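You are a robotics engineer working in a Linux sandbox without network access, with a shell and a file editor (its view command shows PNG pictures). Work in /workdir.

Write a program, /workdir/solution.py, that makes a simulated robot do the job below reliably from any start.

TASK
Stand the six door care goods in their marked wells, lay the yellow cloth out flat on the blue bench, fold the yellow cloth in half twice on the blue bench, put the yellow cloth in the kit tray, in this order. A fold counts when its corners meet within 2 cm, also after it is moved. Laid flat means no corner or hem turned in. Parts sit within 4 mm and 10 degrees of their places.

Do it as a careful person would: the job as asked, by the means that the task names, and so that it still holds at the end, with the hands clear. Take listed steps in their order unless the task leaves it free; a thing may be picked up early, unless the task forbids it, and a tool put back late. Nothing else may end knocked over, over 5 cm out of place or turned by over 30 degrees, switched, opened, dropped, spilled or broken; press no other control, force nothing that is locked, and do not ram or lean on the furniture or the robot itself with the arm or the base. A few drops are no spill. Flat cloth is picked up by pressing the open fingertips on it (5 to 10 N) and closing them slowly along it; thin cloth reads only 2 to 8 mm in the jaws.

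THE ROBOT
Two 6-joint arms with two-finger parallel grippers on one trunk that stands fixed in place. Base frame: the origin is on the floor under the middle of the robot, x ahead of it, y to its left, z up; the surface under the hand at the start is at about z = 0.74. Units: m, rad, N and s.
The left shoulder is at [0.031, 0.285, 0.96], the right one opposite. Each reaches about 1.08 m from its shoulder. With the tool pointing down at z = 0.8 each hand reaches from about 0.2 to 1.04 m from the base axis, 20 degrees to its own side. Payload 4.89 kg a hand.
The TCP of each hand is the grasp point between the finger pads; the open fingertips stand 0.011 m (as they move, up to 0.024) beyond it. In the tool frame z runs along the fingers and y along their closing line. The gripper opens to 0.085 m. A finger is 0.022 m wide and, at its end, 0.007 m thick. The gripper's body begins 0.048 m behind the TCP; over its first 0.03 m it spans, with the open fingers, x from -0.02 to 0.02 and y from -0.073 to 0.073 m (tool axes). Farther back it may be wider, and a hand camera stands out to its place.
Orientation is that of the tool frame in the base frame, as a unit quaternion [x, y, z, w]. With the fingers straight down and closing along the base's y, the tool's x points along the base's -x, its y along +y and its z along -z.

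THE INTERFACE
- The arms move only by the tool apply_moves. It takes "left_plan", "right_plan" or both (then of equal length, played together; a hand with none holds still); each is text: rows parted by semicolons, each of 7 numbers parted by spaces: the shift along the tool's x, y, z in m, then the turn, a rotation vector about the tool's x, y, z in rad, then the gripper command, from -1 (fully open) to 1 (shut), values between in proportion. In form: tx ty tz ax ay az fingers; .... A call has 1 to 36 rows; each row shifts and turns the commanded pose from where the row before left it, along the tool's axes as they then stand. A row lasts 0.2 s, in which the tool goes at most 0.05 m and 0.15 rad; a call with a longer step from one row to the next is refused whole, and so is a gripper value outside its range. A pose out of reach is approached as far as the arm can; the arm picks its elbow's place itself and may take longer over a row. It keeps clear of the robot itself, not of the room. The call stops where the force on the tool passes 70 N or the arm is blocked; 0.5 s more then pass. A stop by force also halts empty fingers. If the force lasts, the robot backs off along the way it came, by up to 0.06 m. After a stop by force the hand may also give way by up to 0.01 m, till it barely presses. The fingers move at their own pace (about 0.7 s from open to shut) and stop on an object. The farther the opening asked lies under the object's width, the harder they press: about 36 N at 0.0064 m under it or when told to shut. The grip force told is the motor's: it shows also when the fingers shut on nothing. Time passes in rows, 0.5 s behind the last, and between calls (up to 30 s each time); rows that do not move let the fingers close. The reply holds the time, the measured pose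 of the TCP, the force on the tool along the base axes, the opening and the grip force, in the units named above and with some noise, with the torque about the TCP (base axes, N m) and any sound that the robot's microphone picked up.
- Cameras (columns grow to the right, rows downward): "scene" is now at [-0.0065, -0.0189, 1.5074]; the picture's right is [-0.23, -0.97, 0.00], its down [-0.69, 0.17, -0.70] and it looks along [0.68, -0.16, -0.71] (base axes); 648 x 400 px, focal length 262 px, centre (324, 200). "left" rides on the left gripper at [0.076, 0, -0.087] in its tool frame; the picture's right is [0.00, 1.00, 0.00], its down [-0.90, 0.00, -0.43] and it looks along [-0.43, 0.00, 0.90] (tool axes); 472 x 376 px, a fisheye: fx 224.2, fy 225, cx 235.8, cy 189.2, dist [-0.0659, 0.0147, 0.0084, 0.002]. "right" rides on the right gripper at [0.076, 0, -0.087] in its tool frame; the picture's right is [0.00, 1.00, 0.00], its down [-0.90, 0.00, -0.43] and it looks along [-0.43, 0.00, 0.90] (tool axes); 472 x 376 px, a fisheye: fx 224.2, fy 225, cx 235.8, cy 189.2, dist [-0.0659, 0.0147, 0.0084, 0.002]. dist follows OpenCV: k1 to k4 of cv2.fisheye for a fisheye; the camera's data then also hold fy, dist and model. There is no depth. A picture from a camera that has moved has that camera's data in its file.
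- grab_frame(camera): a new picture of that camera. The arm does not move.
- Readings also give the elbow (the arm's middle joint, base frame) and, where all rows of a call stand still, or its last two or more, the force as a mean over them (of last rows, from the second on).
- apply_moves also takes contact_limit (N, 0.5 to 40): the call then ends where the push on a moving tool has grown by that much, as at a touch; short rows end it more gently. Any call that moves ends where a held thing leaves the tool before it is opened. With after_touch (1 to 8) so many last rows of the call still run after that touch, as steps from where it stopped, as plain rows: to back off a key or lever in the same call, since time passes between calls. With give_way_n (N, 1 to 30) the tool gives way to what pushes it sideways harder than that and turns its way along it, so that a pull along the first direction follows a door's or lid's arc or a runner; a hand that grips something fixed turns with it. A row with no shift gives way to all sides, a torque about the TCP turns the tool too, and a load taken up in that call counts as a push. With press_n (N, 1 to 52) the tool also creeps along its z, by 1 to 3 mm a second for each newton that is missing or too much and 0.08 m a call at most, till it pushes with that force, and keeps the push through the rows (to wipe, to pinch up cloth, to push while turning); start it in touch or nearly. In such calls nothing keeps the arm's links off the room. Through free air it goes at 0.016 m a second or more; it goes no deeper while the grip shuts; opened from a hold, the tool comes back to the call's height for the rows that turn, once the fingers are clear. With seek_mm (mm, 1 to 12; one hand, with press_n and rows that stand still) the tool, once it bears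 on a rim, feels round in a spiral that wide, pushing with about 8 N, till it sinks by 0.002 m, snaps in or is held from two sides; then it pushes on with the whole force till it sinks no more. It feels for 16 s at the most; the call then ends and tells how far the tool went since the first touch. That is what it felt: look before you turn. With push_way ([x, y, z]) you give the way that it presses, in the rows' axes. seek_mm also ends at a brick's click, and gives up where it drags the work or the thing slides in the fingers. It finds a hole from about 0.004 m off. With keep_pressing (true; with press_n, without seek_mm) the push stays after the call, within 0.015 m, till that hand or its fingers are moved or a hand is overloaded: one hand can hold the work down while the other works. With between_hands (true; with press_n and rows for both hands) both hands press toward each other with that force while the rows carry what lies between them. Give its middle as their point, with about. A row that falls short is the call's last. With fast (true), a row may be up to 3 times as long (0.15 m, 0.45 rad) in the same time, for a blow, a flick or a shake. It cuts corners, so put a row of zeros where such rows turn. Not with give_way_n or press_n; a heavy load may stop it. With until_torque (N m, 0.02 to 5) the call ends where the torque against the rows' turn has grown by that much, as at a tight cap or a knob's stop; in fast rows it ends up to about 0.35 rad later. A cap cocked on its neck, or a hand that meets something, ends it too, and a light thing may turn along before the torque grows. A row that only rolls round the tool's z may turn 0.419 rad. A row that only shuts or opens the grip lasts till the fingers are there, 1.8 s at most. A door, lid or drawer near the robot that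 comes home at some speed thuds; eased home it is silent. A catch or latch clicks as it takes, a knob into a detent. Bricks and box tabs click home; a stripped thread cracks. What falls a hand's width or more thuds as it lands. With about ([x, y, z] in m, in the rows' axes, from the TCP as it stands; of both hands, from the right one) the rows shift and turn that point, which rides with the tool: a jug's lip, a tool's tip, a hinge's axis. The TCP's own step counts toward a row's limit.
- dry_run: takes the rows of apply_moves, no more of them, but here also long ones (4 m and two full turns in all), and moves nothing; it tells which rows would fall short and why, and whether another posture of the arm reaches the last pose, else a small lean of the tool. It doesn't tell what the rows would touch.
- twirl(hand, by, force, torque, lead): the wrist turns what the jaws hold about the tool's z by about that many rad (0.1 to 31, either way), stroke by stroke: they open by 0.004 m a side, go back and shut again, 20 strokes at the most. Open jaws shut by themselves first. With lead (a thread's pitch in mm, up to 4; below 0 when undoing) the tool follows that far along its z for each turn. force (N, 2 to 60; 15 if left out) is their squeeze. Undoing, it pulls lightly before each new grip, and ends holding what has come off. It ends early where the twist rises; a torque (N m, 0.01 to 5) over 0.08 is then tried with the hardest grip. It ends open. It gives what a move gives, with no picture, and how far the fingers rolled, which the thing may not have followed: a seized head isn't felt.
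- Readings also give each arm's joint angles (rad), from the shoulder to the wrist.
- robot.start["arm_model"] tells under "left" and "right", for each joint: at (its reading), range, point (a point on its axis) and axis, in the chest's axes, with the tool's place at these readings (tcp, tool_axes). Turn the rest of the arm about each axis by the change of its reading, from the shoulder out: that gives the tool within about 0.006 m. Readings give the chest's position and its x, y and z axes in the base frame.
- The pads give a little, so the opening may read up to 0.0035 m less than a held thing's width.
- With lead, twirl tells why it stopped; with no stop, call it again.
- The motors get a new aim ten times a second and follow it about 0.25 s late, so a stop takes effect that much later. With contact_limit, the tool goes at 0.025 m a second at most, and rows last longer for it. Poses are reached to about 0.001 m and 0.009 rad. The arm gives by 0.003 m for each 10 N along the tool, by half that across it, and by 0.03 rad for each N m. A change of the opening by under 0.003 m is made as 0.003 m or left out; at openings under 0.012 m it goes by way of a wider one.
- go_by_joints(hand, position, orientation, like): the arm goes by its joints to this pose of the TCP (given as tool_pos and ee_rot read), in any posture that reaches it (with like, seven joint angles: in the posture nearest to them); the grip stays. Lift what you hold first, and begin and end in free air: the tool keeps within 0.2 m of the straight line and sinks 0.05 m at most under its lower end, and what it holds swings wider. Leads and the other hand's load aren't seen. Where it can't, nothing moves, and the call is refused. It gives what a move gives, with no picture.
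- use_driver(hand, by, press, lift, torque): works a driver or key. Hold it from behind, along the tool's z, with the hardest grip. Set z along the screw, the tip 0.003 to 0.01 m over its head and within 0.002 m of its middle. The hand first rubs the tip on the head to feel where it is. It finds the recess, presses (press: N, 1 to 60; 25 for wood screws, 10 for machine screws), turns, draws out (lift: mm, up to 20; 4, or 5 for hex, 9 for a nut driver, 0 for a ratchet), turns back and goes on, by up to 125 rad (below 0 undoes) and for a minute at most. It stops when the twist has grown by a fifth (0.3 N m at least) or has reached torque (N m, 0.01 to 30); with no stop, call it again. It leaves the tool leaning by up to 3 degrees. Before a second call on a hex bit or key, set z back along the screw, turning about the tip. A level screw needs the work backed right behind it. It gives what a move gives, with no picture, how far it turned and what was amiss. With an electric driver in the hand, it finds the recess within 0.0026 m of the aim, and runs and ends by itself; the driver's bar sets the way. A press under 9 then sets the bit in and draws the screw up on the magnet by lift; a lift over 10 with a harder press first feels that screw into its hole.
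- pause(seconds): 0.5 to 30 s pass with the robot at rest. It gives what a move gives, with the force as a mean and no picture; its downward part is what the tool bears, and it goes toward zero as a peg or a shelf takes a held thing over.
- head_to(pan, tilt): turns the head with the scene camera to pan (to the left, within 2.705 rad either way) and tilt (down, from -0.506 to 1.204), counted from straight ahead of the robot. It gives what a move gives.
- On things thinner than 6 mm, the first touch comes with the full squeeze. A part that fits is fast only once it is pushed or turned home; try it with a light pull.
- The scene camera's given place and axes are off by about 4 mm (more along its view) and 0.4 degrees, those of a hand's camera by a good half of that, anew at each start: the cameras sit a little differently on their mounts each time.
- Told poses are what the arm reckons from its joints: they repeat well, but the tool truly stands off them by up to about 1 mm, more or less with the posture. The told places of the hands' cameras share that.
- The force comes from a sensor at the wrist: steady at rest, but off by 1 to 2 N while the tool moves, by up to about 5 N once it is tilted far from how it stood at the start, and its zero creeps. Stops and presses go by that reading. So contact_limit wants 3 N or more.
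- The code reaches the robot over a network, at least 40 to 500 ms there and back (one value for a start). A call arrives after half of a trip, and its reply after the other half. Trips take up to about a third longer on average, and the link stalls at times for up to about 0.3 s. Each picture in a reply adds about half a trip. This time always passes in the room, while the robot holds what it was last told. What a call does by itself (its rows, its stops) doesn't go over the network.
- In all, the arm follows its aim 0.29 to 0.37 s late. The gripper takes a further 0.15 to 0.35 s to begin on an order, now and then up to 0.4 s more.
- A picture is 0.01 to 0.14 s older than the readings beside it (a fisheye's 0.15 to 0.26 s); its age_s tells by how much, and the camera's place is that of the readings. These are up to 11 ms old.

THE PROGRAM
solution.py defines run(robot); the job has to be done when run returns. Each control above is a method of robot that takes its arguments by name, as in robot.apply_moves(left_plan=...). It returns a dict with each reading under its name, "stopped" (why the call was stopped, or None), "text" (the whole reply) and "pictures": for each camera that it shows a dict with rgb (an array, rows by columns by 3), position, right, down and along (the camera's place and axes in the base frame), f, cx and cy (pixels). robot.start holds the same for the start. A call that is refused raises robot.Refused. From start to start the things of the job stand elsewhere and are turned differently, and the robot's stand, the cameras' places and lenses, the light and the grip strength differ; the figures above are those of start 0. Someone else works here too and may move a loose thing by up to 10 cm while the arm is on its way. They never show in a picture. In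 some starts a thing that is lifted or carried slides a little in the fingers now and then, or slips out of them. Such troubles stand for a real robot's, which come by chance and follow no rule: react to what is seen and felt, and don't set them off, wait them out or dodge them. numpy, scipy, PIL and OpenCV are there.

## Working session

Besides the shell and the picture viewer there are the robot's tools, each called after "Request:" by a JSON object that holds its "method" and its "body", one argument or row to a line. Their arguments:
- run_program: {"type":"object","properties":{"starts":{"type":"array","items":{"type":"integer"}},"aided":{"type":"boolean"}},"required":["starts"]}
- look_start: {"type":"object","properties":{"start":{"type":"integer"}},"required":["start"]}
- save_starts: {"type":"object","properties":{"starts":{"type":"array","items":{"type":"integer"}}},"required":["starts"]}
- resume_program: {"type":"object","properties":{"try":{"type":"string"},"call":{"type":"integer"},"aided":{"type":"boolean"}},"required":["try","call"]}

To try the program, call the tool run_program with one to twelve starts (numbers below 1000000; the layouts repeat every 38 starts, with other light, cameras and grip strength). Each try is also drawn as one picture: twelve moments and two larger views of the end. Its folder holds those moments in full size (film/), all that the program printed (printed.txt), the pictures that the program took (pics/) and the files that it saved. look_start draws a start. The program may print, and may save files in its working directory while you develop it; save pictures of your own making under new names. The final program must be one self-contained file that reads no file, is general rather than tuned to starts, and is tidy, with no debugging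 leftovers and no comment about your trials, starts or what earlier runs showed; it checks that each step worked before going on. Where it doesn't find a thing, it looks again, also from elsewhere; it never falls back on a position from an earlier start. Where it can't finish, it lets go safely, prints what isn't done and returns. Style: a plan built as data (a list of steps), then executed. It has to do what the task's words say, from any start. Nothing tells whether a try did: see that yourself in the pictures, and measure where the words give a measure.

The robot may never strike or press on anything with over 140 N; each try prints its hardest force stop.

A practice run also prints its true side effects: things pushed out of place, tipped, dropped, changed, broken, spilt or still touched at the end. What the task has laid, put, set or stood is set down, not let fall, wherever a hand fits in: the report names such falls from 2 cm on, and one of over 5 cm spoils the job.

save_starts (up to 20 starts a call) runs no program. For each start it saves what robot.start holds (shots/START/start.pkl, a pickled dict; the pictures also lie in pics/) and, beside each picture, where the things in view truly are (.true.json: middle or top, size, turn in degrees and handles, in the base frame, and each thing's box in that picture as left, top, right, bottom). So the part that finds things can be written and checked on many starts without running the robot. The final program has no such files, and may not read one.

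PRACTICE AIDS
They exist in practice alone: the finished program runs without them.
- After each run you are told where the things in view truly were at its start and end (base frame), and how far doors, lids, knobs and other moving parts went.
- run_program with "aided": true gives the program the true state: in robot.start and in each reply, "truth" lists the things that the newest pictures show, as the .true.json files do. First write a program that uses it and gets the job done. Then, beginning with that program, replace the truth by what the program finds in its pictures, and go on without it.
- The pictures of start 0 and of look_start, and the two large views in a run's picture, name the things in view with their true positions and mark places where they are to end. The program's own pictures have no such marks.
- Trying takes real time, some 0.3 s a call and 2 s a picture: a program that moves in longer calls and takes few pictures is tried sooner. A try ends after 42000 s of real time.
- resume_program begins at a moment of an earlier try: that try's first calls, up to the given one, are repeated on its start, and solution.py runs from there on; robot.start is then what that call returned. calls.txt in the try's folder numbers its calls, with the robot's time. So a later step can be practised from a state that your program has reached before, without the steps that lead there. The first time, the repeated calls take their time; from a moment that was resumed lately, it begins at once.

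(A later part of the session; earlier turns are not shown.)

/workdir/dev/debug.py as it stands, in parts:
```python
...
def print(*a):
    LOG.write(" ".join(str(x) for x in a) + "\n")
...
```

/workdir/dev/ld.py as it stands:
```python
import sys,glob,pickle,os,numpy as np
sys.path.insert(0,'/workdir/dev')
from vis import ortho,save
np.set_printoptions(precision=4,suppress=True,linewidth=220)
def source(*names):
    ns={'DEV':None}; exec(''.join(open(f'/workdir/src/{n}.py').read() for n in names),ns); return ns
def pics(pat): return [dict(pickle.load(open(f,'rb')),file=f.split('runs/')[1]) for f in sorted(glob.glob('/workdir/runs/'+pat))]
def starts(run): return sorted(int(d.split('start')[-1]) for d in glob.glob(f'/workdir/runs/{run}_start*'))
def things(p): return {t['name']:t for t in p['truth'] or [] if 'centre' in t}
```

Request:
{"method": "run_program", "body": {
  "starts": [40,42,44,46,47,48,49,50,51,52,53,57],
  "aided": true
}}

```text
start 40: the program ran to its end; ended at 874 s after 469 calls; force stops 0; side effects: none; picture: runs/027_start40/film.png
truly, at the start (base frame, m): white wax stick middle [0.797, 0.241, 0.767], turned -97.0 degrees; beige wax stick middle [0.739, 0.277, 0.767], turned 25.0 degrees; red wax stick middle [0.671, 0.471, 0.767], turned -143.0 degrees; brown wax stick middle [0.745, 0.168, 0.767], turned -6.0 degrees; door oil bottle middle [0.845, 0.196, 0.78], turned -95.0 degrees; green wax tin middle [0.771, 0.426, 0.757], turned 77.0 degrees; yellow cloth middle [0.795, -0.07, 0.755], its own corners [[0.709, -0.049, 0.741], [0.695, -0.118, 0.749], [0.876, -0.065, 0.741], [0.849, 0.037, 0.748]], 32% lying open; blue bench top [0.84, -0.08, 0.74], turned -90.0 degrees; kit tray top [0.762, -0.33,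 0.746], turned -90.0 degrees; kit tray middle [0.795, -0.33, 0.755], turned -90.0 degrees; care kit leaflet middle [0.99, 0.298, 0.873], turned -89.0 degrees
truly, at the end (base frame, m): white wax stick middle [0.902, -0.236, 0.773], turned -102.0 degrees; beige wax stick middle [0.902, -0.267, 0.773], turned 22.0 degrees; red wax stick middle [0.902, -0.298, 0.773], turned -142.0 degrees; brown wax stick middle [0.901, -0.329, 0.773], turned -12.0 degrees; door oil bottle middle [0.901, -0.366, 0.786], turned -95.0 degrees; green wax tin middle [0.899, -0.413, 0.763], turned 81.0 degrees; yellow cloth middle [0.759, -0.331, 0.749], its own corners [[0.696, -0.405, 0.749], [0.689, -0.398, 0.747], [0.689, -0.4, 0.748], [0.691, -0.404, 0.748]], 26% lying open; blue bench top [0.84, -0.08, 0.74], turned -90.0 degrees; kit tray top [0.761, -0.329, 0.746], turned -90.0 degrees; kit tray middle [0.794, -0.329, 0.755], turned -90.0 degrees; care kit leaflet middle [0.99, 0.298, 0.873], turned -89.0 degrees

start 42: the program ran to its end; ended at 879 s after 472 calls; force stops 0; side effects: none; picture: runs/027_start42/film.png
truly, at the start (base frame, m): white wax stick middle [0.82, 0.347, 0.767], turned -83.0 degrees; beige wax stick middle [0.751, 0.383, 0.767], turned -8.0 degrees; red wax stick middle [0.736, 0.305, 0.767], turned -149.0 degrees; brown wax stick middle [0.804, 0.265, 0.767], turned -114.0 degrees; door oil bottle middle [0.752, 0.456, 0.78], turned 20.0 degrees; green wax tin middle [0.677, 0.27, 0.757], turned 14.0 degrees; yellow cloth middle [0.811, -0.033, 0.755], its own corners [[0.724, 0.029, 0.741], [0.707, -0.053, 0.749], [0.887, -0.078, 0.741], [0.89, 0.059, 0.741]], 36% lying open; blue bench top [0.84, -0.08, 0.74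], turned -90.0 degrees; kit tray top [0.762, -0.33, 0.746], turned -90.0 degrees; kit tray middle [0.795, -0.33, 0.755], turned -90.0 degrees
truly, at the end (base frame, m): white wax stick middle [0.901, -0.238, 0.773], turned -89.0 degrees; beige wax stick middle [0.901, -0.269, 0.773], turned -6.0 degrees; red wax stick middle [0.901, -0.3, 0.773], turned -151.0 degrees; brown wax stick middle [0.901, -0.331, 0.773], turned -114.0 degrees; door oil bottle middle [0.901, -0.368, 0.786], turned 21.0 degrees; green wax tin middle [0.899, -0.415, 0.763], turned 9.0 degrees; yellow cloth middle [0.761, -0.333, 0.749], its own corners [[0.694, -0.404, 0.75], [0.69, -0.401, 0.747], [0.689, -0.404, 0.748], [0.69, -0.403, 0.749]], 25% lying open; blue bench top [0.84, -0.08, 0.74], turned -90.0 degrees; kit tray top [0.761, -0.331, 0.746], turned -90.0 degrees; kit tray middle [0.794, -0.331, 0.755], turned -90.0 degrees; care kit leaflet middle [0.954, 0.301, 0.873], turned -91.0 degrees

start 44: the program ran to its end; ended at 1120 s after 503 calls; force stops 0; side effects: none; picture: runs/027_start44/film.png
truly, at the start (base frame, m): white wax stick middle [0.641, 0.253, 0.767], turned -125.0 degrees; beige wax stick middle [0.845, 0.302, 0.767], turned 173.0 degrees; red wax stick middle [0.698, 0.157, 0.767], turned -52.0 degrees; brown wax stick middle [0.732, 0.301, 0.767], turned 48.0 degrees; door oil bottle middle [0.84, 0.136, 0.78], turned -47.0 degrees; green wax tin middle [0.806, 0.383, 0.757], turned -6.0 degrees; yellow cloth middle [0.776, -0.054, 0.757], its own corners [[0.72, 0.011, 0.741], [0.675, -0.03, 0.755], [0.845, -0.099, 0.741], [0.847, 0.01, 0.741]], 30% lying open; kit tray top [0.762, -0.33, 0.746], turned -90.0 degrees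; kit tray middle [0.795, -0.33, 0.755], turned -90.0 degrees
truly, at the end (base frame, m): white wax stick middle [0.901, -0.237, 0.773], turned -121.0 degrees; beige wax stick middle [0.901, -0.268, 0.773], turned 169.0 degrees; red wax stick middle [0.901, -0.299, 0.773], turned -55.0 degrees; brown wax stick middle [0.901, -0.33, 0.773], turned 48.0 degrees; door oil bottle middle [0.901, -0.368, 0.786], turned -46.0 degrees; green wax tin middle [0.898, -0.415, 0.763], turned -10.0 degrees; yellow cloth middle [0.758, -0.333, 0.749], its own corners [[0.688, -0.407, 0.753], [0.691, -0.398, 0.754], [0.69, -0.403, 0.747], [0.689, -0.402, 0.748]], 25% lying open; blue bench top [0.84, -0.08, 0.74], turned -90.0 degrees; kit tray top [0.761, -0.33, 0.746], turned -90.0 degrees; kit tray middle [0.794, -0.33, 0.755], turned -90.0 degrees; care kit leaflet middle [0.987, 0.295, 0.873], turned -89.0 degrees

start 46: the program ran to its end; ended at 1043 s after 581 calls; force stops 0; side effects: none; picture: runs/027_start46/film.png
truly, at the start (base frame, m): white wax stick middle [0.834, 0.462, 0.767], turned 29.0 degrees; beige wax stick middle [0.702, 0.337, 0.767], turned -79.0 degrees; red wax stick middle [0.672, 0.289, 0.767], turned 105.0 degrees; brown wax stick middle [0.823, 0.19, 0.767], turned 12.0 degrees; door oil bottle middle [0.8, 0.385, 0.78], turned -54.0 degrees; green wax tin middle [0.725, 0.161, 0.757], turned -67.0 degrees; yellow cloth middle [0.853, -0.085, 0.758], its own corners [[0.762, -0.021, 0.748], [0.752, -0.105, 0.745], [0.945, -0.111, 0.741], [0.87, -0.01, 0.745]], 30% lying open; blue bench top [0.84, -0.08, 0.74], turned -90.0 degrees; kit tray top [0.762, -0.33, 0.746], turned -90.0 degrees; kit tray middle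 [0.795, -0.33, 0.755], turned -90.0 degrees
truly, at the end (base frame, m): white wax stick middle [0.9, -0.237, 0.773], turned 71.0 degrees; beige wax stick middle [0.9, -0.268, 0.773], turned -84.0 degrees; red wax stick middle [0.9, -0.299, 0.773], turned 102.0 degrees; brown wax stick middle [0.9, -0.33, 0.773], turned 79.0 degrees; door oil bottle middle [0.9, -0.367, 0.786], turned -54.0 degrees; green wax tin middle [0.898, -0.414, 0.763], turned -64.0 degrees; yellow cloth middle [0.762, -0.331, 0.749], its own corners [[0.694, -0.403, 0.751], [0.693, -0.398, 0.747], [0.692, -0.401, 0.748], [0.691, -0.401, 0.749]], 27% lying open; blue bench top [0.84, -0.08, 0.74], turned -90.0 degrees; kit tray top [0.76, -0.33, 0.746], turned -90.0 degrees; kit tray middle [0.793, -0.33, 0.755], turned -90.0 degrees; care kit leaflet middle [0.985, 0.295, 0.873], turned -92.0 degrees

start 47: the program ran to its end; ended at 1004 s after 538 calls; force stops 0; side effects: none; picture: runs/027_start47/film.png
truly, at the start (base frame, m): white wax stick middle [0.795, 0.071, 0.767], turned -113.0 degrees; beige wax stick middle [0.855, 0.363, 0.767], turned -17.0 degrees; red wax stick middle [0.63, 0.454, 0.767], turned -72.0 degrees; brown wax stick middle [0.673, 0.136, 0.767], turned -60.0 degrees; door oil bottle middle [0.832, 0.285, 0.78], turned 96.0 degrees; green wax tin middle [0.785, 0.392, 0.757], turned 31.0 degrees; yellow cloth middle [0.886, -0.052, 0.755], its own corners [[0.821, -0.018, 0.741], [0.792, -0.089, 0.749], [0.977, -0.053, 0.741], [0.882, 0.028, 0.741]], 27% lying open; blue bench top [0.84, -0.08, 0.74], turned -90.0 degrees; kit tray top [0.762, -0.33, 0.746], turned -90.0 degrees; kit tray middle [0.795, -0.33, 0.755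], turned -90.0 degrees; care kit leaflet middle [0.987, 0.3, 0.873], turned -90.0 degrees
truly, at the end (base frame, m): white wax stick middle [0.905, -0.239, 0.773], turned -114.0 degrees; beige wax stick middle [0.904, -0.27, 0.773], turned -13.0 degrees; red wax stick middle [0.904, -0.301, 0.773], turned -64.0 degrees; brown wax stick middle [0.904, -0.332, 0.773], turned -62.0 degrees; door oil bottle middle [0.903, -0.369, 0.786], turned 95.0 degrees; green wax tin middle [0.9, -0.416, 0.763], turned 25.0 degrees; yellow cloth middle [0.761, -0.332, 0.749], its own corners [[0.691, -0.404, 0.748], [0.69, -0.402, 0.748], [0.692, -0.402, 0.747], [0.693, -0.401, 0.749]], 26% lying open; blue bench top [0.84, -0.08, 0.74], turned -90.0 degrees; kit tray top [0.764, -0.33, 0.746], turned -91.0 degrees; kit tray middle [0.797, -0.331, 0.755], turned -91.0 degrees; care kit leaflet middle [0.987, 0.3, 0.873], turned -90.0 degrees

start 48: the program ran to its end; ended at 1251 s after 622 calls; force stops 0; side effects: none; picture: runs/027_start48/film.png
truly, at the start (base frame, m): white wax stick middle [0.806, 0.315, 0.767], turned 145.0 degrees; beige wax stick middle [0.769, 0.24, 0.767], turned -91.0 degrees; red wax stick middle [0.794, 0.16, 0.767], turned -28.0 degrees; brown wax stick middle [0.762, 0.352, 0.767], turned 165.0 degrees; door oil bottle middle [0.703, 0.177, 0.78], turned -31.0 degrees; green wax tin middle [0.731, 0.41, 0.757], turned 13.0 degrees; yellow cloth middle [0.808, -0.048, 0.755], its own corners [[0.723, 0.003, 0.741], [0.705, -0.078, 0.751], [0.885, -0.07, 0.741], [0.923, 0.024, 0.741]], 31% lying open; blue bench top [0.84, -0.08, 0.74], turned -90.0 degrees; kit tray top [0.762, -0.33, 0.746], turned -90.0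 degrees; kit tray middle [0.795, -0.33, 0.755], turned -90.0 degrees; care kit leaflet middle [0.987, 0.3, 0.873], turned -90.0 degrees
truly, at the end (base frame, m): white wax stick middle [0.902, -0.238, 0.773], turned 144.0 degrees; beige wax stick middle [0.901, -0.269, 0.773], turned -88.0 degrees; red wax stick middle [0.901, -0.3, 0.773], turned -28.0 degrees; brown wax stick middle [0.901, -0.331, 0.773], turned 167.0 degrees; door oil bottle middle [0.901, -0.368, 0.786], turned -33.0 degrees; green wax tin middle [0.899, -0.415, 0.763], turned 8.0 degrees; yellow cloth middle [0.76, -0.334, 0.749], its own corners [[0.691, -0.405, 0.76], [0.706, -0.391, 0.753], [0.688, -0.402, 0.748], [0.687, -0.403, 0.747]], 26% lying open; blue bench top [0.84, -0.08, 0.74], turned -90.0 degrees; kit tray top [0.761, -0.33, 0.746], turned -90.0 degrees; kit tray middle [0.794, -0.33, 0.755], turned -90.0 degrees; care kit leaflet middle [0.987, 0.3, 0.873], turned -90.0 degrees

start 49: the program ran to its end; ended at 821 s after 460 calls; force stops 0; side effects: none; picture: runs/027_start49/film.png
truly, at the start (base frame, m): white wax stick middle [0.66, 0.121, 0.767], turned -135.0 degrees; beige wax stick middle [0.697, 0.197, 0.767], turned -128.0 degrees; red wax stick middle [0.792, 0.43, 0.767], turned 72.0 degrees; brown wax stick middle [0.838, 0.355, 0.767], turned -16.0 degrees; door oil bottle middle [0.659, 0.425, 0.78], turned -109.0 degrees; green wax tin middle [0.783, 0.369, 0.757], turned -44.0 degrees; yellow cloth middle [0.788, -0.048, 0.756], its own corners [[0.709, -0.005, 0.741], [0.685, -0.076, 0.748], [0.878, -0.073, 0.741], [0.882, 0.028, 0.741]], 31% lying open; blue bench top [0.84, -0.08, 0.74], turned -90.0 degrees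; kit tray top [0.762, -0.33, 0.746], turned -90.0 degrees; kit tray middle [0.795, -0.33, 0.755], turned -90.0 degrees; care kit leaflet middle [0.987, 0.3, 0.873], turned -90.0 degrees
truly, at the end (base frame, m): white wax stick middle [0.902, -0.237, 0.773], turned -132.0 degrees; beige wax stick middle [0.902, -0.268, 0.773], turned -126.0 degrees; red wax stick middle [0.902, -0.3, 0.773], turned 71.0 degrees; brown wax stick middle [0.902, -0.33, 0.773], turned -15.0 degrees; door oil bottle middle [0.902, -0.367, 0.786], turned -110.0 degrees; green wax tin middle [0.9, -0.415, 0.763], turned -46.0 degrees; yellow cloth middle [0.761, -0.334, 0.749], its own corners [[0.692, -0.406, 0.747], [0.689, -0.402, 0.747], [0.691, -0.404, 0.747], [0.692, -0.403, 0.751]], 26% lying open; blue bench top [0.84, -0.08, 0.74], turned -90.0 degrees; kit tray top [0.762, -0.33, 0.746], turned -90.0 degrees; kit tray middle [0.795, -0.33, 0.755], turned -90.0 degrees; care kit leaflet middle [0.987, 0.3, 0.873], turned -90.0 degrees

start 50: the program ran to its end; ended at 930 s after 507 calls; force stops 0; side effects: none; picture: runs/027_start50/film.png
truly, at the start (base frame, m): white wax stick middle [0.758, 0.427, 0.767], turned -10.0 degrees; beige wax stick middle [0.708, 0.171, 0.767], turned 99.0 degrees; red wax stick middle [0.846, 0.144, 0.767], turned -57.0 degrees; brown wax stick middle [0.829, 0.437, 0.767], turned -154.0 degrees; door oil bottle middle [0.848, 0.195, 0.78], turned -13.0 degrees; green wax tin middle [0.711, 0.279, 0.757], turned -48.0 degrees; yellow cloth middle [0.838, -0.074, 0.755], its own corners [[0.781, -0.032, 0.741], [0.746, -0.087, 0.75], [0.926, -0.108, 0.741], [0.862, 0.012, 0.741]], 27% lying open; blue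 bench top [0.84, -0.08, 0.74], turned -90.0 degrees; kit tray top [0.762, -0.33, 0.746], turned -90.0 degrees; kit tray middle [0.795, -0.33, 0.755], turned -90.0 degrees
truly, at the end (base frame, m): white wax stick middle [0.901, -0.236, 0.773], turned -10.0 degrees; beige wax stick middle [0.9, -0.267, 0.773], turned 102.0 degrees; red wax stick middle [0.9, -0.298, 0.773], turned -67.0 degrees; brown wax stick middle [0.9, -0.329, 0.773], turned -162.0 degrees; door oil bottle middle [0.9, -0.366, 0.786], turned -7.0 degrees; green wax tin middle [0.898, -0.413, 0.763], turned -46.0 degrees; yellow cloth middle [0.757, -0.33, 0.749], its own corners [[0.692, -0.401, 0.749], [0.683, -0.396, 0.747], [0.684, -0.399, 0.747], [0.688, -0.403, 0.747]], 26% lying open; blue bench top [0.84, -0.08, 0.74], turned -90.0 degrees; kit tray top [0.76, -0.329, 0.746], turned -90.0 degrees; kit tray middle [0.793, -0.329, 0.755], turned -90.0 degrees; care kit leaflet middle [0.987, 0.3, 0.873], turned -90.0 degrees

start 51: the program ran to its end; ended at 946 s after 514 calls; force stops 0; side effects: none; picture: runs/027_start51/film.png
truly, at the start (base frame, m): white wax stick middle [0.761, 0.402, 0.767], turned 139.0 degrees; beige wax stick middle [0.81, 0.428, 0.767], turned 87.0 degrees; red wax stick middle [0.682, 0.432, 0.767], turned 37.0 degrees; brown wax stick middle [0.777, 0.187, 0.767], turned -73.0 degrees; door oil bottle middle [0.68, 0.171, 0.78], turned -125.0 degrees; green wax tin middle [0.81, 0.283, 0.757], turned -81.0 degrees; yellow cloth middle [0.832, -0.074, 0.758], its own corners [[0.752, -0.033, 0.741], [0.743, -0.12, 0.75], [0.918, -0.076, 0.741], [0.824, -0.001, 0.741]], 26% lying open; blue bench top [0.84, -0.08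, 0.74], turned -90.0 degrees; kit tray top [0.762, -0.33, 0.746], turned -90.0 degrees; care kit leaflet middle [0.988, 0.305, 0.873], turned -89.0 degrees; kit tray middle [0.795, -0.33, 0.755], turned -90.0 degrees
truly, at the end (base frame, m): white wax stick middle [0.902, -0.238, 0.773], turned 135.0 degrees; beige wax stick middle [0.902, -0.269, 0.773], turned 86.0 degrees; red wax stick middle [0.902, -0.3, 0.773], turned 37.0 degrees; brown wax stick middle [0.902, -0.331, 0.773], turned -72.0 degrees; door oil bottle middle [0.902, -0.368, 0.786], turned -124.0 degrees; green wax tin middle [0.899, -0.415, 0.763], turned -82.0 degrees; yellow cloth middle [0.762, -0.333, 0.749], its own corners [[0.692, -0.407, 0.75], [0.69, -0.399, 0.746], [0.69, -0.401, 0.748], [0.692, -0.404, 0.748]], 27% lying open; blue bench top [0.84, -0.08, 0.74], turned -90.0 degrees; kit tray top [0.762, -0.331, 0.746], turned -90.0 degrees; kit tray middle [0.795, -0.331, 0.755], turned -90.0 degrees; care kit leaflet middle [0.988, 0.305, 0.873], turned -89.0 degrees

start 52: the program ran to its end; ended at 691 s after 403 calls; force stops 1, the hardest at 74 N; side effects: polishing cloth on the floor; picture: runs/027_start52/film.png
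truly, at the start (base frame, m): white wax stick middle [0.734, 0.342, 0.767], turned 137.0 degrees; beige wax stick middle [0.632, 0.123, 0.767], turned -149.0 degrees; red wax stick middle [0.858, 0.394, 0.767], turned -150.0 degrees; brown wax stick middle [0.67, 0.282, 0.767], turned 32.0 degrees; door oil bottle middle [0.739, 0.265, 0.78], turned 9.0 degrees; green wax tin middle [0.74, 0.439, 0.757], turned 16.0 degrees; yellow cloth middle [0.779, -0.078, 0.758], its own corners [[0.709, -0.018, 0.741], [0.684, -0.1, 0.754], [0.861, -0.094, 0.741], [0.807, 0.011, 0.741]], 25% lying open; blue bench top [0.84, -0.08, 0.74], turned -90.0 degrees; kit tray top [0.762, -0.33, 0.746], turned -90.0 degrees; kit tray middle [0.795, -0.33, 0.755], turned -90.0 degrees
truly, at the end (base frame, m): white wax stick middle [0.899, -0.335, 0.773], turned 139.0 degrees; beige wax stick middle [0.899, -0.366, 0.773], turned -145.0 degrees; red wax stick middle [0.899, -0.397, 0.773], turned -146.0 degrees; yellow cloth middle [0.585, 0.156, 0.015], its own corners [[0.507, 0.113, 0.003], [0.594, 0.037, 0.001], [0.626, 0.225, 0.001], [0.574, 0.242, 0.001]], 22% lying open; blue bench top [0.84, -0.08, 0.74], turned -90.0 degrees; care kit leaflet middle [0.987, 0.3, 0.873], turned -90.0 degrees

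start 53: the program ran to its end; ended at 1172 s after 583 calls; force stops 0; side effects: none; picture: runs/027_start53/film.png
truly, at the start (base frame, m): white wax stick middle [0.781, 0.293, 0.767], turned -174.0 degrees; beige wax stick middle [0.783, 0.2, 0.767], turned 16.0 degrees; red wax stick middle [0.837, 0.458, 0.767], turned -28.0 degrees; brown wax stick middle [0.858, 0.241, 0.767], turned -33.0 degrees; door oil bottle middle [0.768, 0.089, 0.78], turned -169.0 degrees; green wax tin middle [0.731, 0.392, 0.757], turned 10.0 degrees; yellow cloth middle [0.825, -0.052, 0.756], its own corners [[0.743, -0.012, 0.741], [0.721, -0.067, 0.751], [0.909, -0.068, 0.741], [0.894, 0.037, 0.741]], 30% lying open; blue bench top [0.84, -0.08, 0.74], turned -90.0 degrees; kit tray top [0.762, -0.33, 0.746], turned -90.0 degrees; kit tray middle [0.795, -0.33, 0.755], turned -90.0 degrees
truly, at the end (base frame, m): white wax stick middle [0.902, -0.239, 0.773], turned -174.0 degrees; beige wax stick middle [0.902, -0.27, 0.773], turned 11.0 degrees; red wax stick middle [0.902, -0.301, 0.773], turned -29.0 degrees; brown wax stick middle [0.902, -0.332, 0.773], turned -30.0 degrees; door oil bottle middle [0.902, -0.368, 0.786], turned -171.0 degrees; green wax tin middle [0.899, -0.416, 0.763], turned 8.0 degrees; yellow cloth middle [0.764, -0.334, 0.749], its own corners [[0.69, -0.396, 0.755], [0.689, -0.404, 0.747], [0.688, -0.4, 0.747], [0.696, -0.402, 0.747]], 27% lying open; blue bench top [0.84, -0.08, 0.74], turned -90.0 degrees; kit tray top [0.762, -0.331, 0.746], turned -90.0 degrees; kit tray middle [0.795, -0.331, 0.755], turned -90.0 degrees; care kit leaflet middle [0.987, 0.3, 0.873], turned -90.0 degrees

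start 57: the program ran to its end; ended at 802 s after 448 calls; force stops 0; side effects: none; picture: runs/027_start57/film.png
truly, at the start (base frame, m): white wax stick middle [0.801, 0.109, 0.767], turned -131.0 degrees; beige wax stick middle [0.652, 0.368, 0.767], turned -116.0 degrees; red wax stick middle [0.827, 0.36, 0.767], turned -169.0 degrees; brown wax stick middle [0.703, 0.346, 0.767], turned -142.0 degrees; door oil bottle middle [0.78, 0.43, 0.78], turned 64.0 degrees; green wax tin middle [0.729, 0.213, 0.757], turned -49.0 degrees; yellow cloth middle [0.859, -0.047, 0.756], its own corners [[0.769, -0.003, 0.741], [0.77, -0.076, 0.77], [0.958, -0.081, 0.741], [0.861, 0.039, 0.749]], 29% lying open; blue bench top [0.84, -0.08, 0.74], turned -90.0 degrees; kit tray top [0.762, -0.33, 0.746], turned -90.0 degrees; care kit leaflet middle [0.954, 0.293, 0.873], turned -91.0 degrees; kit tray middle [0.795, -0.33, 0.755], turned -90.0 degrees
truly, at the end (base frame, m): white wax stick middle [0.905, -0.237, 0.773], turned -132.0 degrees; beige wax stick middle [0.905, -0.268, 0.773], turned -122.0 degrees; red wax stick middle [0.905, -0.298, 0.773], turned 169.0 degrees; brown wax stick middle [0.905, -0.33, 0.773], turned -143.0 degrees; door oil bottle middle [0.904, -0.366, 0.786], turned 62.0 degrees; green wax tin middle [0.902, -0.414, 0.763], turned -47.0 degrees; yellow cloth middle [0.765, -0.33, 0.749], its own corners [[0.698, -0.404, 0.749], [0.702, -0.401, 0.747], [0.695, -0.401, 0.748], [0.697, -0.404, 0.748]], 27% lying open; blue bench top [0.84, -0.08, 0.74], turned -90.0 degrees; kit tray top [0.765, -0.329, 0.746], turned -90.0 degrees; kit tray middle [0.798, -0.329, 0.755], turned -90.0 degrees; care kit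 leaflet middle [0.954, 0.293, 0.873], turned -91.0 degrees
```

```bash
cd /workdir
cat > dev/rep2.py <<'E'
import sys,glob,re,numpy as np
# rep2.py RUN : cloth stages and troubles per start
for d in sorted(glob.glob(f'/workdir/runs/{sys.argv[1]}_start*'),key=lambda d:int(d.split('start')[-1])):
    out=[]; cloth=False
    for l in open(d+'/log.txt'):
        if l.startswith('== spread'): cloth=True
        m=re.match(r'CLOTH (\S+) (\[\[.*\]\]) (\S+) (\S+)',l)
        if m and cloth:
            t=m[1]; K=np.array(eval(m[2])); D=lambda i,j:np.linalg.norm(K[i]-K[j])*1000
            if t.startswith('fold1'):
                a=min([(D(0,3),D(1,2)),(D(0,1),D(3,2))],key=max); out.append(f"{t}:{a[0]:.0f},{a[1]:.0f}")
            elif t in ('fold2','end','gslid'):
                out.append(f"{t}:{max(D(i,j) for i in range(4) for j in range(4)):.0f}")
            elif t in ('r','gback'): out.append(f"{t}:{m[4]}")
        if re.match(r'(stand|lay|fold|turn|slide|put|find) .*: |Not done|Traceback|GIVEUP',l): out.append('<'+l.strip()[:int(sys.argv[2]) if len(sys.argv)>2 else 100]+'>')
    print(d.split('start')[-1],' '.join(out))
E
python dev/rep2.py 027; python dev/miss.py 027 | tail -5
```

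```text
40 <stand good 5 of 6 in its well: the green wax tin is not in the jaws> r:0.63 r:0.98 fold1:6,5 fold1t:4,8 fold2:10 gslid:10 end:10
42 <stand good 1 of 6 in its well: the green wax tin is not in the jaws> r:0.64 r:0.99 fold1:6,8 fold1t:3,10 fold2:6 gslid:18 end:6
44 <stand good 6 of 6 in its well: the green wax tin is not in the jaws> r:0.44 r:0.84 r:0.68 <lay the cloth out flat: the cloth lies loose, not flat> r:0.99 fold1:13,5 fold1t:16,6 fold2:11 gslid:10 end:10
46 <stand good 3 of 6 in its well: stopped in row 25 (right hand): the held thing left the tool; the com> <stand good 3 of 6 in its well: stopped in row 7 (right hand): the held thing left the tool; the comm> <stand good 3 of 6 in its well: stopped in row 14 (right hand): the held thing left the tool; the com> <stand good 6 of 6 in its well: stopped in row 5 (left hand): the held thing left the tool; the comma> <stand good 6 of 6 in its well: stopped in row 28 (right hand): the held thing left the tool; the com> <stand good 6 of 6 in its well: the white wax stick is no longer where it was> r:0.64 r:0.99 fold1:5,6 fold1t:1,8 fold2:7 gslid:6 end:6
47 <stand good 2 of 6 in its well: stopped in row 15 (right hand): the held thing left the tool; the com> <stand good 6 of 6 in its well: stopped in row 3 (left hand): the held thing left the tool; the comma> r:0.27 <lay the cloth out flat: a hand has missed the cloth or a layer of it> r:0.48 r:0.99 fold1:1,2 fold1t:5,6 fold2:5 gslid:4 end:4
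48 <stand good 4 of 6 in its well: the white wax stick does not go into its well> <stand good 6 of 6 in its well: stopped in row 3 (right hand): the held thing left the tool; the comm> r:0.63 r:0.89 r:0.8 <lay the cloth out flat: the cloth lies loose, not flat> r:1.0 r:1.0 fold1:22,5 fold1t:20,5 <fold the cloth in half again: a hand has missed the cloth or a layer of it> gback:0.52 fold2:21 gslid:24 end:23
49 r:0.37 r:0.63 r:0.98 fold1:5,3 fold1t:7,3 fold2:5 gslid:5 end:5
50 <stand good 1 of 6 in its well: stopped in row 5 (left hand): the held thing left the tool; the comma> <stand good 1 of 6 in its well: stopped in row 22 (right hand): the held thing left the tool; the com> <stand good 2 of 6 in its well: stopped in row 30 (right hand): the held thing left the tool; the com> r:0.63 r:0.98 fold1:7,9 fold1t:6,12 fold2:9 gslid:10 end:10
51 <stand good 3 of 6 in its well: stopped in row 4 (right hand): the held thing left the tool; the comm> <stand good 4 of 6 in its well: stopped in row 4 (left hand): the held thing left the tool; the comma> <stand good 4 of 6 in its well: stopped in row 3 (right hand): the held thing left the tool; the comm> r:0.81 r:1.0 fold1:5,22 fold1t:2,23 fold2:10 gslid:9 end:9
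52 r:0.24 <lay the cloth out flat: stopped in row 24 (left hand): the force on the tool passed its limit at 74 > <lay the cloth out flat: the cloth is not in view> <lay the cloth out flat: the cloth is not in view> <lay the cloth out flat: the cloth is not in view> <lay the cloth out flat: the cloth is not in view> <lay the cloth out flat: the cloth is not in view> <lay the cloth out flat: the cloth is not in view> <Not done: lay the cloth out flat; fold the cloth in half; turn the cloth lengthwise; fold the cloth >
53 <stand good 5 of 6 in its well: the green wax tin is not in the jaws> r:0.23 r:0.28 r:0.22 <lay the cloth out flat: the cloth lies loose, not flat> r:0.21 r:0.45 <lay the cloth out flat: a hand has missed the cloth or a layer of it> r:0.79 r:0.98 fold1:8,8 fold1t:12,11 fold2:16 gslid:12 end:12
57 r:0.54 r:0.99 fold1:4,11 fold1t:4,12 fold2:8 <fold the cloth in half again: the cloth lies loose, not quarter> gslid:7 end:7
beige 12 well [ 0.82 -0.73] foot [ 0.08 -0.5  -0.12] tries [1. 1. 1. 3. 5. 5. 3. 1. 5. 5. 1. 1.]
red 12 well [ 0.88 -0.65] foot [-0.08 -0.38 -0.12] tries [1. 1. 1. 1. 5. 1. 1. 5. 1. 1. 1. 1.]
brown 12 well [ 1.02 -0.69] foot [ 0.28 -0.41 -0.02] tries [1. 1. 1. 1. 1. 3. 1. 1. 1. 3. 1. 1.]
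door 12 well [ 1.08 -0.68] foot [ 0.13 -0.96  0.06] tries [1. 1. 1. 5. 1. 1. 1. 1. 3. 1. 1. 1.]
green 12 well [ 0.98 -0.66] foot [ 0.11 -0.44 -0.88] tries [1. 1. 1. 1. 1. 1. 1. 1. 1. 1. 1. 1.]
```

```bash
cd /workdir && awk '/== spread/{f=1} f' runs/027_start52/log.txt | cut -c1-300 | head -100
```

```text
== spread
  t=502.6 l [0.5995 0.18   0.959 ] e1.1 w=0.0508 g=0.2 F=[-0.2, -0.6, -0.6] r [ 0.7583 -0.0904  1.0304] e1.8 w=0.0851 g=0.1 F=[0.5, -1.0, 0.8]   (6s)
CLOTH spread [[0.709, -0.018, 0.741], [0.684, -0.1, 0.754], [0.861, -0.094, 0.741], [0.807, 0.011, 0.741]] 0.805 0.25
OUTLINE area 0.254 len [4.1957 0.2218 0.3364 4.4135] blunt [4.1681 0.0034 0.0801 0.062 ] waves [0.0223 0.0068 0.0257 0.0315] corners [[4.904, 1.018], [0.833, 0.002], [0.94, -0.192], [0.626, -0.07]]
== g
  t=505.7 l [0.6006 0.1803 0.9603] e0.7 w=0.0508 g=0.0 F=[-0.5, -1.0, -0.4] r [ 0.7521 -0.0346  0.9796] e0.8 w=0.0851 g=0.0 F=[0.2, -1.4, 0.8]   (3s)
CLOTH g [[0.709, -0.018, 0.741], [0.684, -0.1, 0.754], [0.861, -0.094, 0.741], [0.807, 0.011, 0.741]] 0.805 0.25
OUTLINE area 0.241 len [0.283  0.2279 0.3208 0.4808] blunt [0.2674 0.003  0.0894 0.0471] waves [0.0247 0.0067 0.0265 0.0303] corners [[1.104, 0.068], [0.83, -0.002], [0.94, -0.201], [0.645, -0.074]]
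  t=509.8 l [ 0.7181 -0.0219  0.8912] e1.7 w=0.0465 g=0.2 F=[-0.3, -0.5, 0.2] r [ 0.7104 -0.0939  0.8895] e0.5 w=0.0451 g=0.1 F=[0.2, -0.7, -0.4]   (4s)
  t=512.4 l [ 0.7184 -0.0219  0.7698] e0.4 w=0.0444 g=0.0 F=[-0.5, 0.0, 0.5] r [ 0.7101 -0.0936  0.7699] e0.5 w=0.0451 g=0.0 F=[0.4, 0.2, 0.0]   (15s)
  t=514.0 l [ 0.7185 -0.0245  0.7652] e5.3 w=0.0448 g=0.5 F=[-0.6, 1.2, 5.6] r [ 0.7112 -0.0904  0.7635] e7.2 w=0.0458 g=1.8 F=[0.0, -2.0, 7.7] {'press_n': 7}  (14s)
  t=521.8 l [ 0.7192 -0.0241  0.768 ] e2.9 w=0.0066 g=12.5 F=[0.3, 0.5, 8.7] r [ 0.7116 -0.0908  0.7661] e2.7 w=0.0035 g=5.3 F=[0.6, 0.0, 7.4] {'press_n': 7}  (102s)
  t=524.0 r [ 0.7112 -0.0909  0.7664] e0.5 w=0.0066 g=0.3 F=[-0.7, 0.0, 1.9]   (26s)
  t=525.9 r [ 0.7121 -0.0911  0.7663] e0.9 w=0.0024 g=20.1 F=[0.3, 0.1, 2.3]   (29s)
  t=528.7 l [ 0.6804 -0.0583  1.0879] e4.8 w=0.0028 g=3.5 F=[-0.1, 0.0, 0.1] r [ 0.681  -0.1217  1.0891] e3.7 w=0.0024 g=19.2 F=[0.3, -0.2, -0.9]   (44s)
  t=531.9 l [ 0.6798 -0.0081  1.0886] e112.4 w=0.0024 g=2.0 F=[-0.1, 0.6, 0.1] r [ 0.6805 -0.1718  1.0902] e112.5 w=0.0024 g=19.9 F=[-0.1, 0.1, -0.4] {'contact_limit': 3} {'stopped': "stopped in row 2 (left hand): the force on the tool changed by as much as was asked; the commanded pose now lies on 
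  t=536.5 l [ 0.8662 -0.0131  0.7833] e0.5 w=0.0024 g=2.3 F=[-0.4, -0.5, -0.1] r [ 0.8663 -0.1662  0.7823] e0.8 w=0.0024 g=19.8 F=[-0.1, -0.1, -0.5]   (64s)
  t=538.5 l [ 0.8662 -0.0131  0.7832] e0.1 w=0.0304 g=0.0 F=[-0.4, -0.5, -0.2] r [ 0.8662 -0.1662  0.7825] e0.2 w=0.0304 g=0.0 F=[-0.1, 0.0, -0.4]   (21s)
  t=540.1 l [ 0.8589 -0.0007  0.8314] e0.3 w=0.0304 g=0.1 F=[-0.2, 0.1, 0.0] r [ 0.8593 -0.1786  0.8307] e0.3 w=0.0304 g=0.1 F=[0.9, 0.5, -0.7]   (14s)
  t=542.0 l [ 0.8589 -0.0007  0.8313] e0.1 w=0.0403 g=0.1 F=[-0.5, 0.1, 0.0] r [ 0.8593 -0.1785  0.8307] e0.1 w=0.0403 g=0.1 F=[0.8, 0.7, -0.8]   (10s)
  t=543.4 l [ 0.8592 -0.0008  0.8817] e0.5 w=0.0403 g=0.0 F=[-0.7, -0.6, -0.1] r [ 0.8591 -0.1797  0.8809] e1.2 w=0.0403 g=0.0 F=[0.4, 0.0, -0.7]   (11s)
== r
  t=546.0 l [0.6001 0.1802 0.9596] e0.5 w=0.0500 g=0.0 F=[-0.1, -0.5, -0.4] r [ 0.7602 -0.0899  1.0308] e0.8 w=0.0851 g=0.1 F=[0.7, -0.7, 0.3]   (23s)
CLOTH r [[0.592, 0.192, 0.905], [0.767, 0.125, 0.741], [0.619, 0.042, 0.748], [0.676, 0.209, 0.791]] 0.978 0.24
OUTLINE area 0.533 len [0.1818 0.505  0.2946 0.1189] blunt [0.0015 0.0462 0.1323 0.0065] waves [0.0369 0.0673 0.0845 0.0095] corners [[0.554, 0.264], [0.569, 0.445], [0.855, 0.029], [0.587, 0.15]]
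== g
  t=550.4 l [0.569  0.3893 0.7944] e0.8 w=0.0018 g=6.9 F=[-1.2, -0.2, -0.2] r [0.6505 0.0614 0.7937] e0.8 w=0.0000 g=17.5 F=[-0.1, -0.5, 0.6]   (21s)
  t=551.8 l [0.57   0.3892 0.7661] e0.7 w=0.0018 g=6.7 F=[-0.1, -0.3, 0.1] r [0.6509 0.0606 0.766 ] e0.1 w=0.0000 g=17.9 F=[0.1, -0.7, 1.1]   (10s)
  t=553.2 l [0.57   0.3892 0.7619] e4.2 w=0.0018 g=6.4 F=[-0.3, -0.2, -0.1] r [0.6508 0.0607 0.764 ] e2.0 w=0.0000 g=17.4 F=[-0.2, -0.9, 0.9] {'press_n': 4}  (13s)
  t=558.6 l [0.5808 0.154  0.7594] e64.2 w=0.0018 g=22.9 F=[-4.4, 1.7, 3.9] r [ 0.6101 -0.1913  0.7632] e53.0 w=0.0000 g=18.1 F=[-1.0, -3.2, 5.4] {'press_n': 4} {'stopped': 'stopped in row 24 (left hand): the force on the tool passed its limit at 74 N (the readings are from after the stop); the comm
lay the cloth out flat: stopped in row 24 (left hand): the force on the tool passed its limit at 74 N (the readings are from after the stop); the commanded pose is now the measured one
== spread
  t=560.8 l [0.5781 0.1539 0.7576] e3.2 w=0.0315 g=0.0 F=[-5.4, -0.7, -2.5] r [ 0.6105 -0.1904  0.7631] e1.0 w=0.0297 g=0.2 F=[0.8, -1.5, 3.8]   (13s)
  t=562.4 l [0.5852 0.1527 0.8084] e3.9 w=0.0304 g=0.0 F=[0.7, -0.4, 0.2] r [ 0.6107 -0.1905  0.8128] e0.4 w=0.0301 g=0.1 F=[0.3, -0.8, 0.3]   (9s)
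  t=564.3 l [0.5851 0.1527 0.8085] e0.1 w=0.0403 g=0.1 F=[0.4, -0.3, 0.2] r [ 0.6107 -0.1905  0.8127] e0.1 w=0.0399 g=0.0 F=[0.2, -1.1, 0.4]   (5s)
  t=565.7 l [0.5851 0.153  0.8587] e0.4 w=0.0403 g=0.1 F=[-0.1, -0.1, -0.4] r [ 0.6107 -0.1903  0.8628] e0.2 w=0.0399 g=0.1 F=[-0.1, -0.9, 0.4]   (3s)
  t=567.7 l [0.5994 0.1799 0.9599] e0.6 w=0.0504 g=0.0 F=[0.1, -0.6, -1.0] r [ 0.7    -0.0896  1.0292] e0.9 w=0.0851 g=0.0 F=[0.4, -1.5, 0.4]   (4s)
CLOTH spread [[0.507, 0.113, 0.003], [0.594, 0.037, 0.001], [0.626, 0.225, 0.001], [0.574, 0.242, 0.001]] 0.055 0.22
  t=571.6 l [0.6001 0.1798 0.9598] e0.3 w=0.0504 g=0.1 F=[-0.2, -0.5, -0.4] r [ 0.6992 -0.3303  1.0303] e0.9 w=0.0851 g=0.1 F=[0.5, -1.0, 0.4]   (6s)
CLOTH spread [[0.507, 0.113, 0.003], [0.594, 0.037, 0.001], [0.626, 0.225, 0.001], [0.574, 0.242, 0.001]] 0.055 0.22
  t=576.2 l [0.6003 0.1797 0.96  ] e0.4 w=0.0504 g=0.1 F=[-0.1, -0.7, -0.4] r [ 0.7014 -0.0099  1.0304] e1.5 w=0.0851 g=0.0 F=[-0.3, -1.3, 1.1]   (7s)
CLOTH spread [[0.507, 0.113, 0.003], [0.594, 0.037, 0.001], [0.626, 0.225, 0.001], [0.574, 0.242, 0.001]] 0.055 0.22
lay the cloth out flat: the cloth is not in view
== spread
  t=579.2 l [0.5997 0.1798 0.9596] e0.5 w=0.0504 g=0.0 F=[0.2, -0.3, -0.2] r [ 0.7005 -0.0902  1.0297] e0.6 w=0.0851 g=0.0 F=[-0.2, -0.5, 1.1]   (4s)
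CLOTH spread [[0.507, 0.113, 0.003], [0.594, 0.037, 0.001], [0.626, 0.225, 0.001], [0.574, 0.242, 0.001]] 0.055 0.22
  t=583.1 l [0.601  0.18   0.9607] e1.2 w=0.0504 g=0.1 F=[0.0, 0.1, -0.5] r [ 0.6998 -0.3301  1.0307] e0.7 w=0.0851 g=0.1 F=[0.2, -0.5, 1.1]   (6s)
CLOTH spread [[0.507, 0.113, 0.003], [0.594, 0.037, 0.001], [0.626, 0.225, 0.001], [0.574, 0.242, 0.001]] 0.055 0.22
OUTLINE area 0.005 len [0.0442 0.0238 0.0181 0.0368] blunt [0.0263 0.002  0.0053 0.0009] waves [0.0012 0.0015 0.0023 0.0052] corners [[0.913, -0.325], [0.945, -0.356], [0.933, -0.376], [0.926, -0.36]]
  t=587.0 l [0.5997 0.1801 0.96  ] e0.3 w=0.0504 g=0.1 F=[0.2, -0.4, 0.5] r [ 0.7602 -0.0903  1.0298] e0.4 w=0.0851 g=0.1 F=[0.4, -1.3, 0.9]   (4s)
CLOTH spread [[0.507, 0.113, 0.003], [0.594, 0.037, 0.001], [0.626, 0.225, 0.001], [0.574, 0.242, 0.001]] 0.055 0.22
OUTLINE area 0.011 len [0.0333 0.0243 0.0331 0.0352] blunt [0.0025 0.0064 0.0019 0.0047] waves [0.0022 0.0024 0.0021 0.    ] corners [[0.53, -0.23], [0.563, -0.228], [0.56, -0.252], [0.53, -0.266]]
  t=590.7 l [0.6    0.1804 0.9602] e0.4 w=0.0504 g=0.0 F=[0.0, -0.7, -0.1] r [ 0.7595 -0.2452  1.0304] e0.9 w=0.0851 g=0.0 F=[0.3, -0.4, 1.0]   (4s)
CLOTH spread [[0.507, 0.113, 0.003], [0.594, 0.037, 0.001], [0.626, 0.225, 0.001], [0.574, 0.242, 0.001]] 0.055 0.22
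OUTLINE area 0.01 len [0.0304 0.0235 0.0302 0.0323] blunt [0.0037 0.0038 0.0036 0.0037] waves [0.0016 0.0028 0.0015 0.001 ] corners [[0.53, -0.33], [0.56, -0.333], [0.56, -0.356], [0.53, -0.362]]
== g
  t=594.3 l [0.6002 0.1801 0.96  ] e0.2 w=0.0504 g=0.1 F=[0.1, 0.1, -0.5] r [ 0.6196 -0.2994  0.9807] e1.0 w=0.0851 g=0.1 F=[0.5, -1.0, 1.0]   (5s)
CLOTH g [[0.507, 0.113, 0.003], [0.594, 0.037, 0.001], [0.626, 0.225, 0.001], [0.574, 0.242, 0.001]] 0.055 0.22
  t=597.3 l [0.6002 0.1794 0.9598] e0.7 w=0.0504 g=0.0 F=[-0.2, 0.5, 0.2] r [ 0.6198 -0.33    0.9793] e0.7 w=0.0851 g=0.1 F=[0.0, -0.9, 0.7]   (3s)
CLOTH g [[0.507, 0.113, 0.003], [0.594, 0.037, 0.001], [0.626, 0.225, 0.001], [0.574, 0.242, 0.001]] 0.055 0.22
  t=601.6 l [0.6001 0.1807 0.9599] e0.7 w=0.0504 g=0.1 F=[-0.2, -0.3, -0.4] r [ 0.6216 -0.0098  0.9808] e1.8 w=0.0851 g=0.1 F=[0.2, -1.1, 0.7]   (4s)
CLOTH g [[0.507, 0.113, 0.003], [0.594, 0.037, 0.001], [0.626, 0.225, 0.001], [0.574, 0.242, 0.001]] 0.055 0.22
lay the cloth out flat: the cloth is not in view
== spread
  t=604.9 l [0.6003 0.1798 0.9599] e0.4 w=0.0504 g=0.1 F=[-0.2, -0.5, -0.5] r [ 0.7002 -0.0906  1.0301] e0.6 w=0.0851 g=0.0 F=[-0.1, -1.2, 0.5]   (5s)
CLOTH spread [[0.507, 0.113, 0.003], [0.594, 0.037, 0.001], [0.626, 0.225, 0.001], [0.574, 0.242, 0.001]] 0.055 0.22
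  t=609.0 l [0.5993 0.1793 0.9595] e1.1 w=0.0504 g=0.1 F=[0.1, -0.5, -0.6] r [ 0.6998 -0.3296  1.0314] e1.5 w=0.0851 g=0.1 F=[0.0, -0.8, 0.7]   (4s)
CLOTH spread [[0.507, 0.113, 0.003], [0.594, 0.037, 0.001], [0.626, 0.225, 0.001], [0.574, 0.242, 0.001]] 0.055 0.22
OUTLINE area 0.005 len [0.0208 0.0208 0.0194 0.0212] blunt [0.0044 0.0031 0.0033 0.0038] waves [0.002  0.0026 0.0009 0.004 ] corners [[0.929, -0.342], [0.946, -0.354], [0.937, -0.372], [0.92, -0.362]]
  t=612.9 l [0.6001 0.1803 0.9599] e0.3 w=0.0504 g=0.1 F=[0.1, -0.9, 0.1] r [ 0.7605 -0.0899  1.0285] e1.6 w=0.0851 g=0.0 F=[0.1, -1.6, 1.0]   (6s)
CLOTH spread [[0.507, 0.113, 0.003], [0.594, 0.037, 0.001], [0.626, 0.225, 0.001], [0.574, 0.242, 0.001]] 0.055 0.22
OUTLINE area 0.011 len [0.0334 0.0242 0.0331 0.0349] blunt [0.0025 0.0064 0.0018 0.0046] waves [0.0023 0.0024 0.002  0.    ] corners [[0.53, -0.231], [0.563, -0.228], [0.56, -0.252], [0.53, -0.265]]
  t=616.5 l [0.6002 0.1799 0.9599] e0.2 w=0.0504 g=0.1 F=[-0.2, -0.6, 0.4] r [ 0.7604 -0.2447  1.0301] e0.5 w=0.0851 g=0.0 F=[0.3, -0.7, 0.8]   (5s)
CLOTH spread [[0.507, 0.113, 0.003], [0.594, 0.037, 0.001], [0.626, 0.225, 0.001], [0.574, 0.242, 0.001]] 0.055 0.22
OUTLINE area 0.01 len [0.0329 0.0239 0.0296 0.0332] blunt [0.0039 0.005  0.0031 0.0034] waves [0.0029 0.0024 0.0012 0.001 ] corners [[0.53, -0.329], [0.563, -0.334], [0.559, -0.357], [0.53, -0.363]]
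== g
  t=620.1 l [0.5996 0.1799 0.9604] e0.6 w=0.0504 g=0.1 F=[0.1, -0.8, -0.2] r [ 0.6211 -0.3004  0.9802] e1.2 w=0.0851 g=0.0 F=[0.8, -1.5, 1.3]   (4s)
CLOTH g [[0.507, 0.113, 0.003], [0.594, 0.037, 0.001], [0.626, 0.225, 0.001], [0.574, 0.242, 0.001]] 0.055 0.22
  t=623.1 l [0.5995 0.18   0.9596] e0.6 w=0.0504 g=0.1 F=[-0.3, 0.0, -0.2] r [ 0.6192 -0.3299  0.9798] e0.8 w=0.0851 g=0.1 F=[-0.2, -1.1, 0.9]   (3s)
CLOTH g [[0.507, 0.113, 0.003], [0.594, 0.037, 0.001], [0.626, 0.225, 0.001], [0.574, 0.242, 0.001]] 0.055 0.22
  t=627.5 l [0.6002 0.18   0.9606] e0.6 w=0.0504 g=0.0 F=[-0.1, -0.5, -0.8] r [ 0.6199 -0.0095  0.9792] e0.9 w=0.0851 g=0.0 F=[-0.2, -1.5, 0.7]   (8s)
CLOTH g [[0.507, 0.113, 0.003], [0.594, 0.037, 0.001], [0.626, 0.225, 0.001], [0.574, 0.242, 0.001]] 0.055 0.22
lay the cloth out flat: the cloth is not in view
== spread
  t=630.8 l [0.6004 0.18   0.9607] e0.8 w=0.0504 g=0.0 F=[0.0, -0.4, -0.3] r [ 0.7004 -0.09    1.0304] e0.6 w=0.0851 g=0.0 F=[0.1, -0.9, 0.9]   (5s)
CLOTH spread [[0.507, 0.113, 0.003], [0.594, 0.037, 0.001], [0.626, 0.225, 0.001], [0.574, 0.242, 0.001]] 0.055 0.22
  t=634.7 l [0.6004 0.18   0.9596] e0.6 w=0.0504 g=0.0 F=[-0.5, -0.8, 0.2] r [ 0.7002 -0.3301  1.03  ] e0.2 w=0.0851 g=0.1 F=[0.2, -1.0, 0.3]   (6s)
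CLOTH spread [[0.507, 0.113, 0.003], [0.594, 0.037, 0.001], [0.626, 0.225, 0.001], [0.574, 0.242, 0.001]] 0.055 0.22
  t=639.0 l [0.5989 0.1803 0.9605] e1.2 w=0.0504 g=0.1 F=[-0.2, 0.0, -0.1] r [ 0.7006 -0.01    1.0294] e0.8 w=0.0851 g=0.1 F=[0.2, -1.3, 1.1]   (8s)
CLOTH spread [[0.507, 0.113, 0.003], [0.594, 0.037, 0.001], [0.626, 0.225, 0.001], [0.574, 0.242, 0.001]] 0.055 0.22
lay the cloth out flat: the cloth is not in view
== spread
  t=642.2 l [0.6    0.1794 0.9597] e0.7 w=0.0504 g=0.1 F=[-0.2, 0.0, -0.2] r [ 0.7005 -0.0898  1.0297] e0.6 w=0.0851 g=0.1 F=[-0.1, -1.0, 0.3]   (3s)
CLOTH spread [[0.507, 0.113, 0.003], [0.594, 0.037, 0.001], [0.626, 0.225, 0.001], [0.574, 0.242, 0.001]] 0.055 0.22
  t=646.2 l [0.6002 0.1807 0.9606] e0.9 w=0.0504 g=0.1 F=[-0.4, -0.4, -0.4] r [ 0.6994 -0.3301  1.031 ] e1.2 w=0.0851 g=0.0 F=[0.0, -0.7, 0.9]   (7s)
CLOTH spread [[0.507, 0.113, 0.003], [0.594, 0.037, 0.001], [0.626, 0.225, 0.001], [0.574, 0.242, 0.001]] 0.055 0.22
OUTLINE area 0.004 len [0.0561 0.025  0.0141 0.0463] blunt [0.0364 0.0034 0.0052 0.0002] waves [0.0023 0.0076 0.0032 0.0043] corners [[0.897, -0.327], [0.946, -0.354], [0.931, -0.374], [0.93, -0.36]]
  t=650.3 l [0.6    0.1799 0.9597] e0.3 w=0.0504 g=0.0 F=[-0.4, -0.3, 0.1] r [ 0.7611 -0.0899  1.0288] e1.6 w=0.0851 g=0.0 F=[0.0, -1.4, 0.5]   (4s)
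CLOTH spread [[0.507, 0.113, 0.003], [0.594, 0.037, 0.001], [0.626, 0.225, 0.001], [0.574, 0.242, 0.001]] 0.055 0.22
OUTLINE area 0.011 len [0.0327 0.0242 0.0335 0.0348] blunt [0.0025 0.0054 0.0021 0.0046] waves [0.0016 0.0027 0.002  0.    ] corners [[0.53, -0.231], [0.563, -0.228], [0.561, -0.252], [0.53, -0.266]]
```

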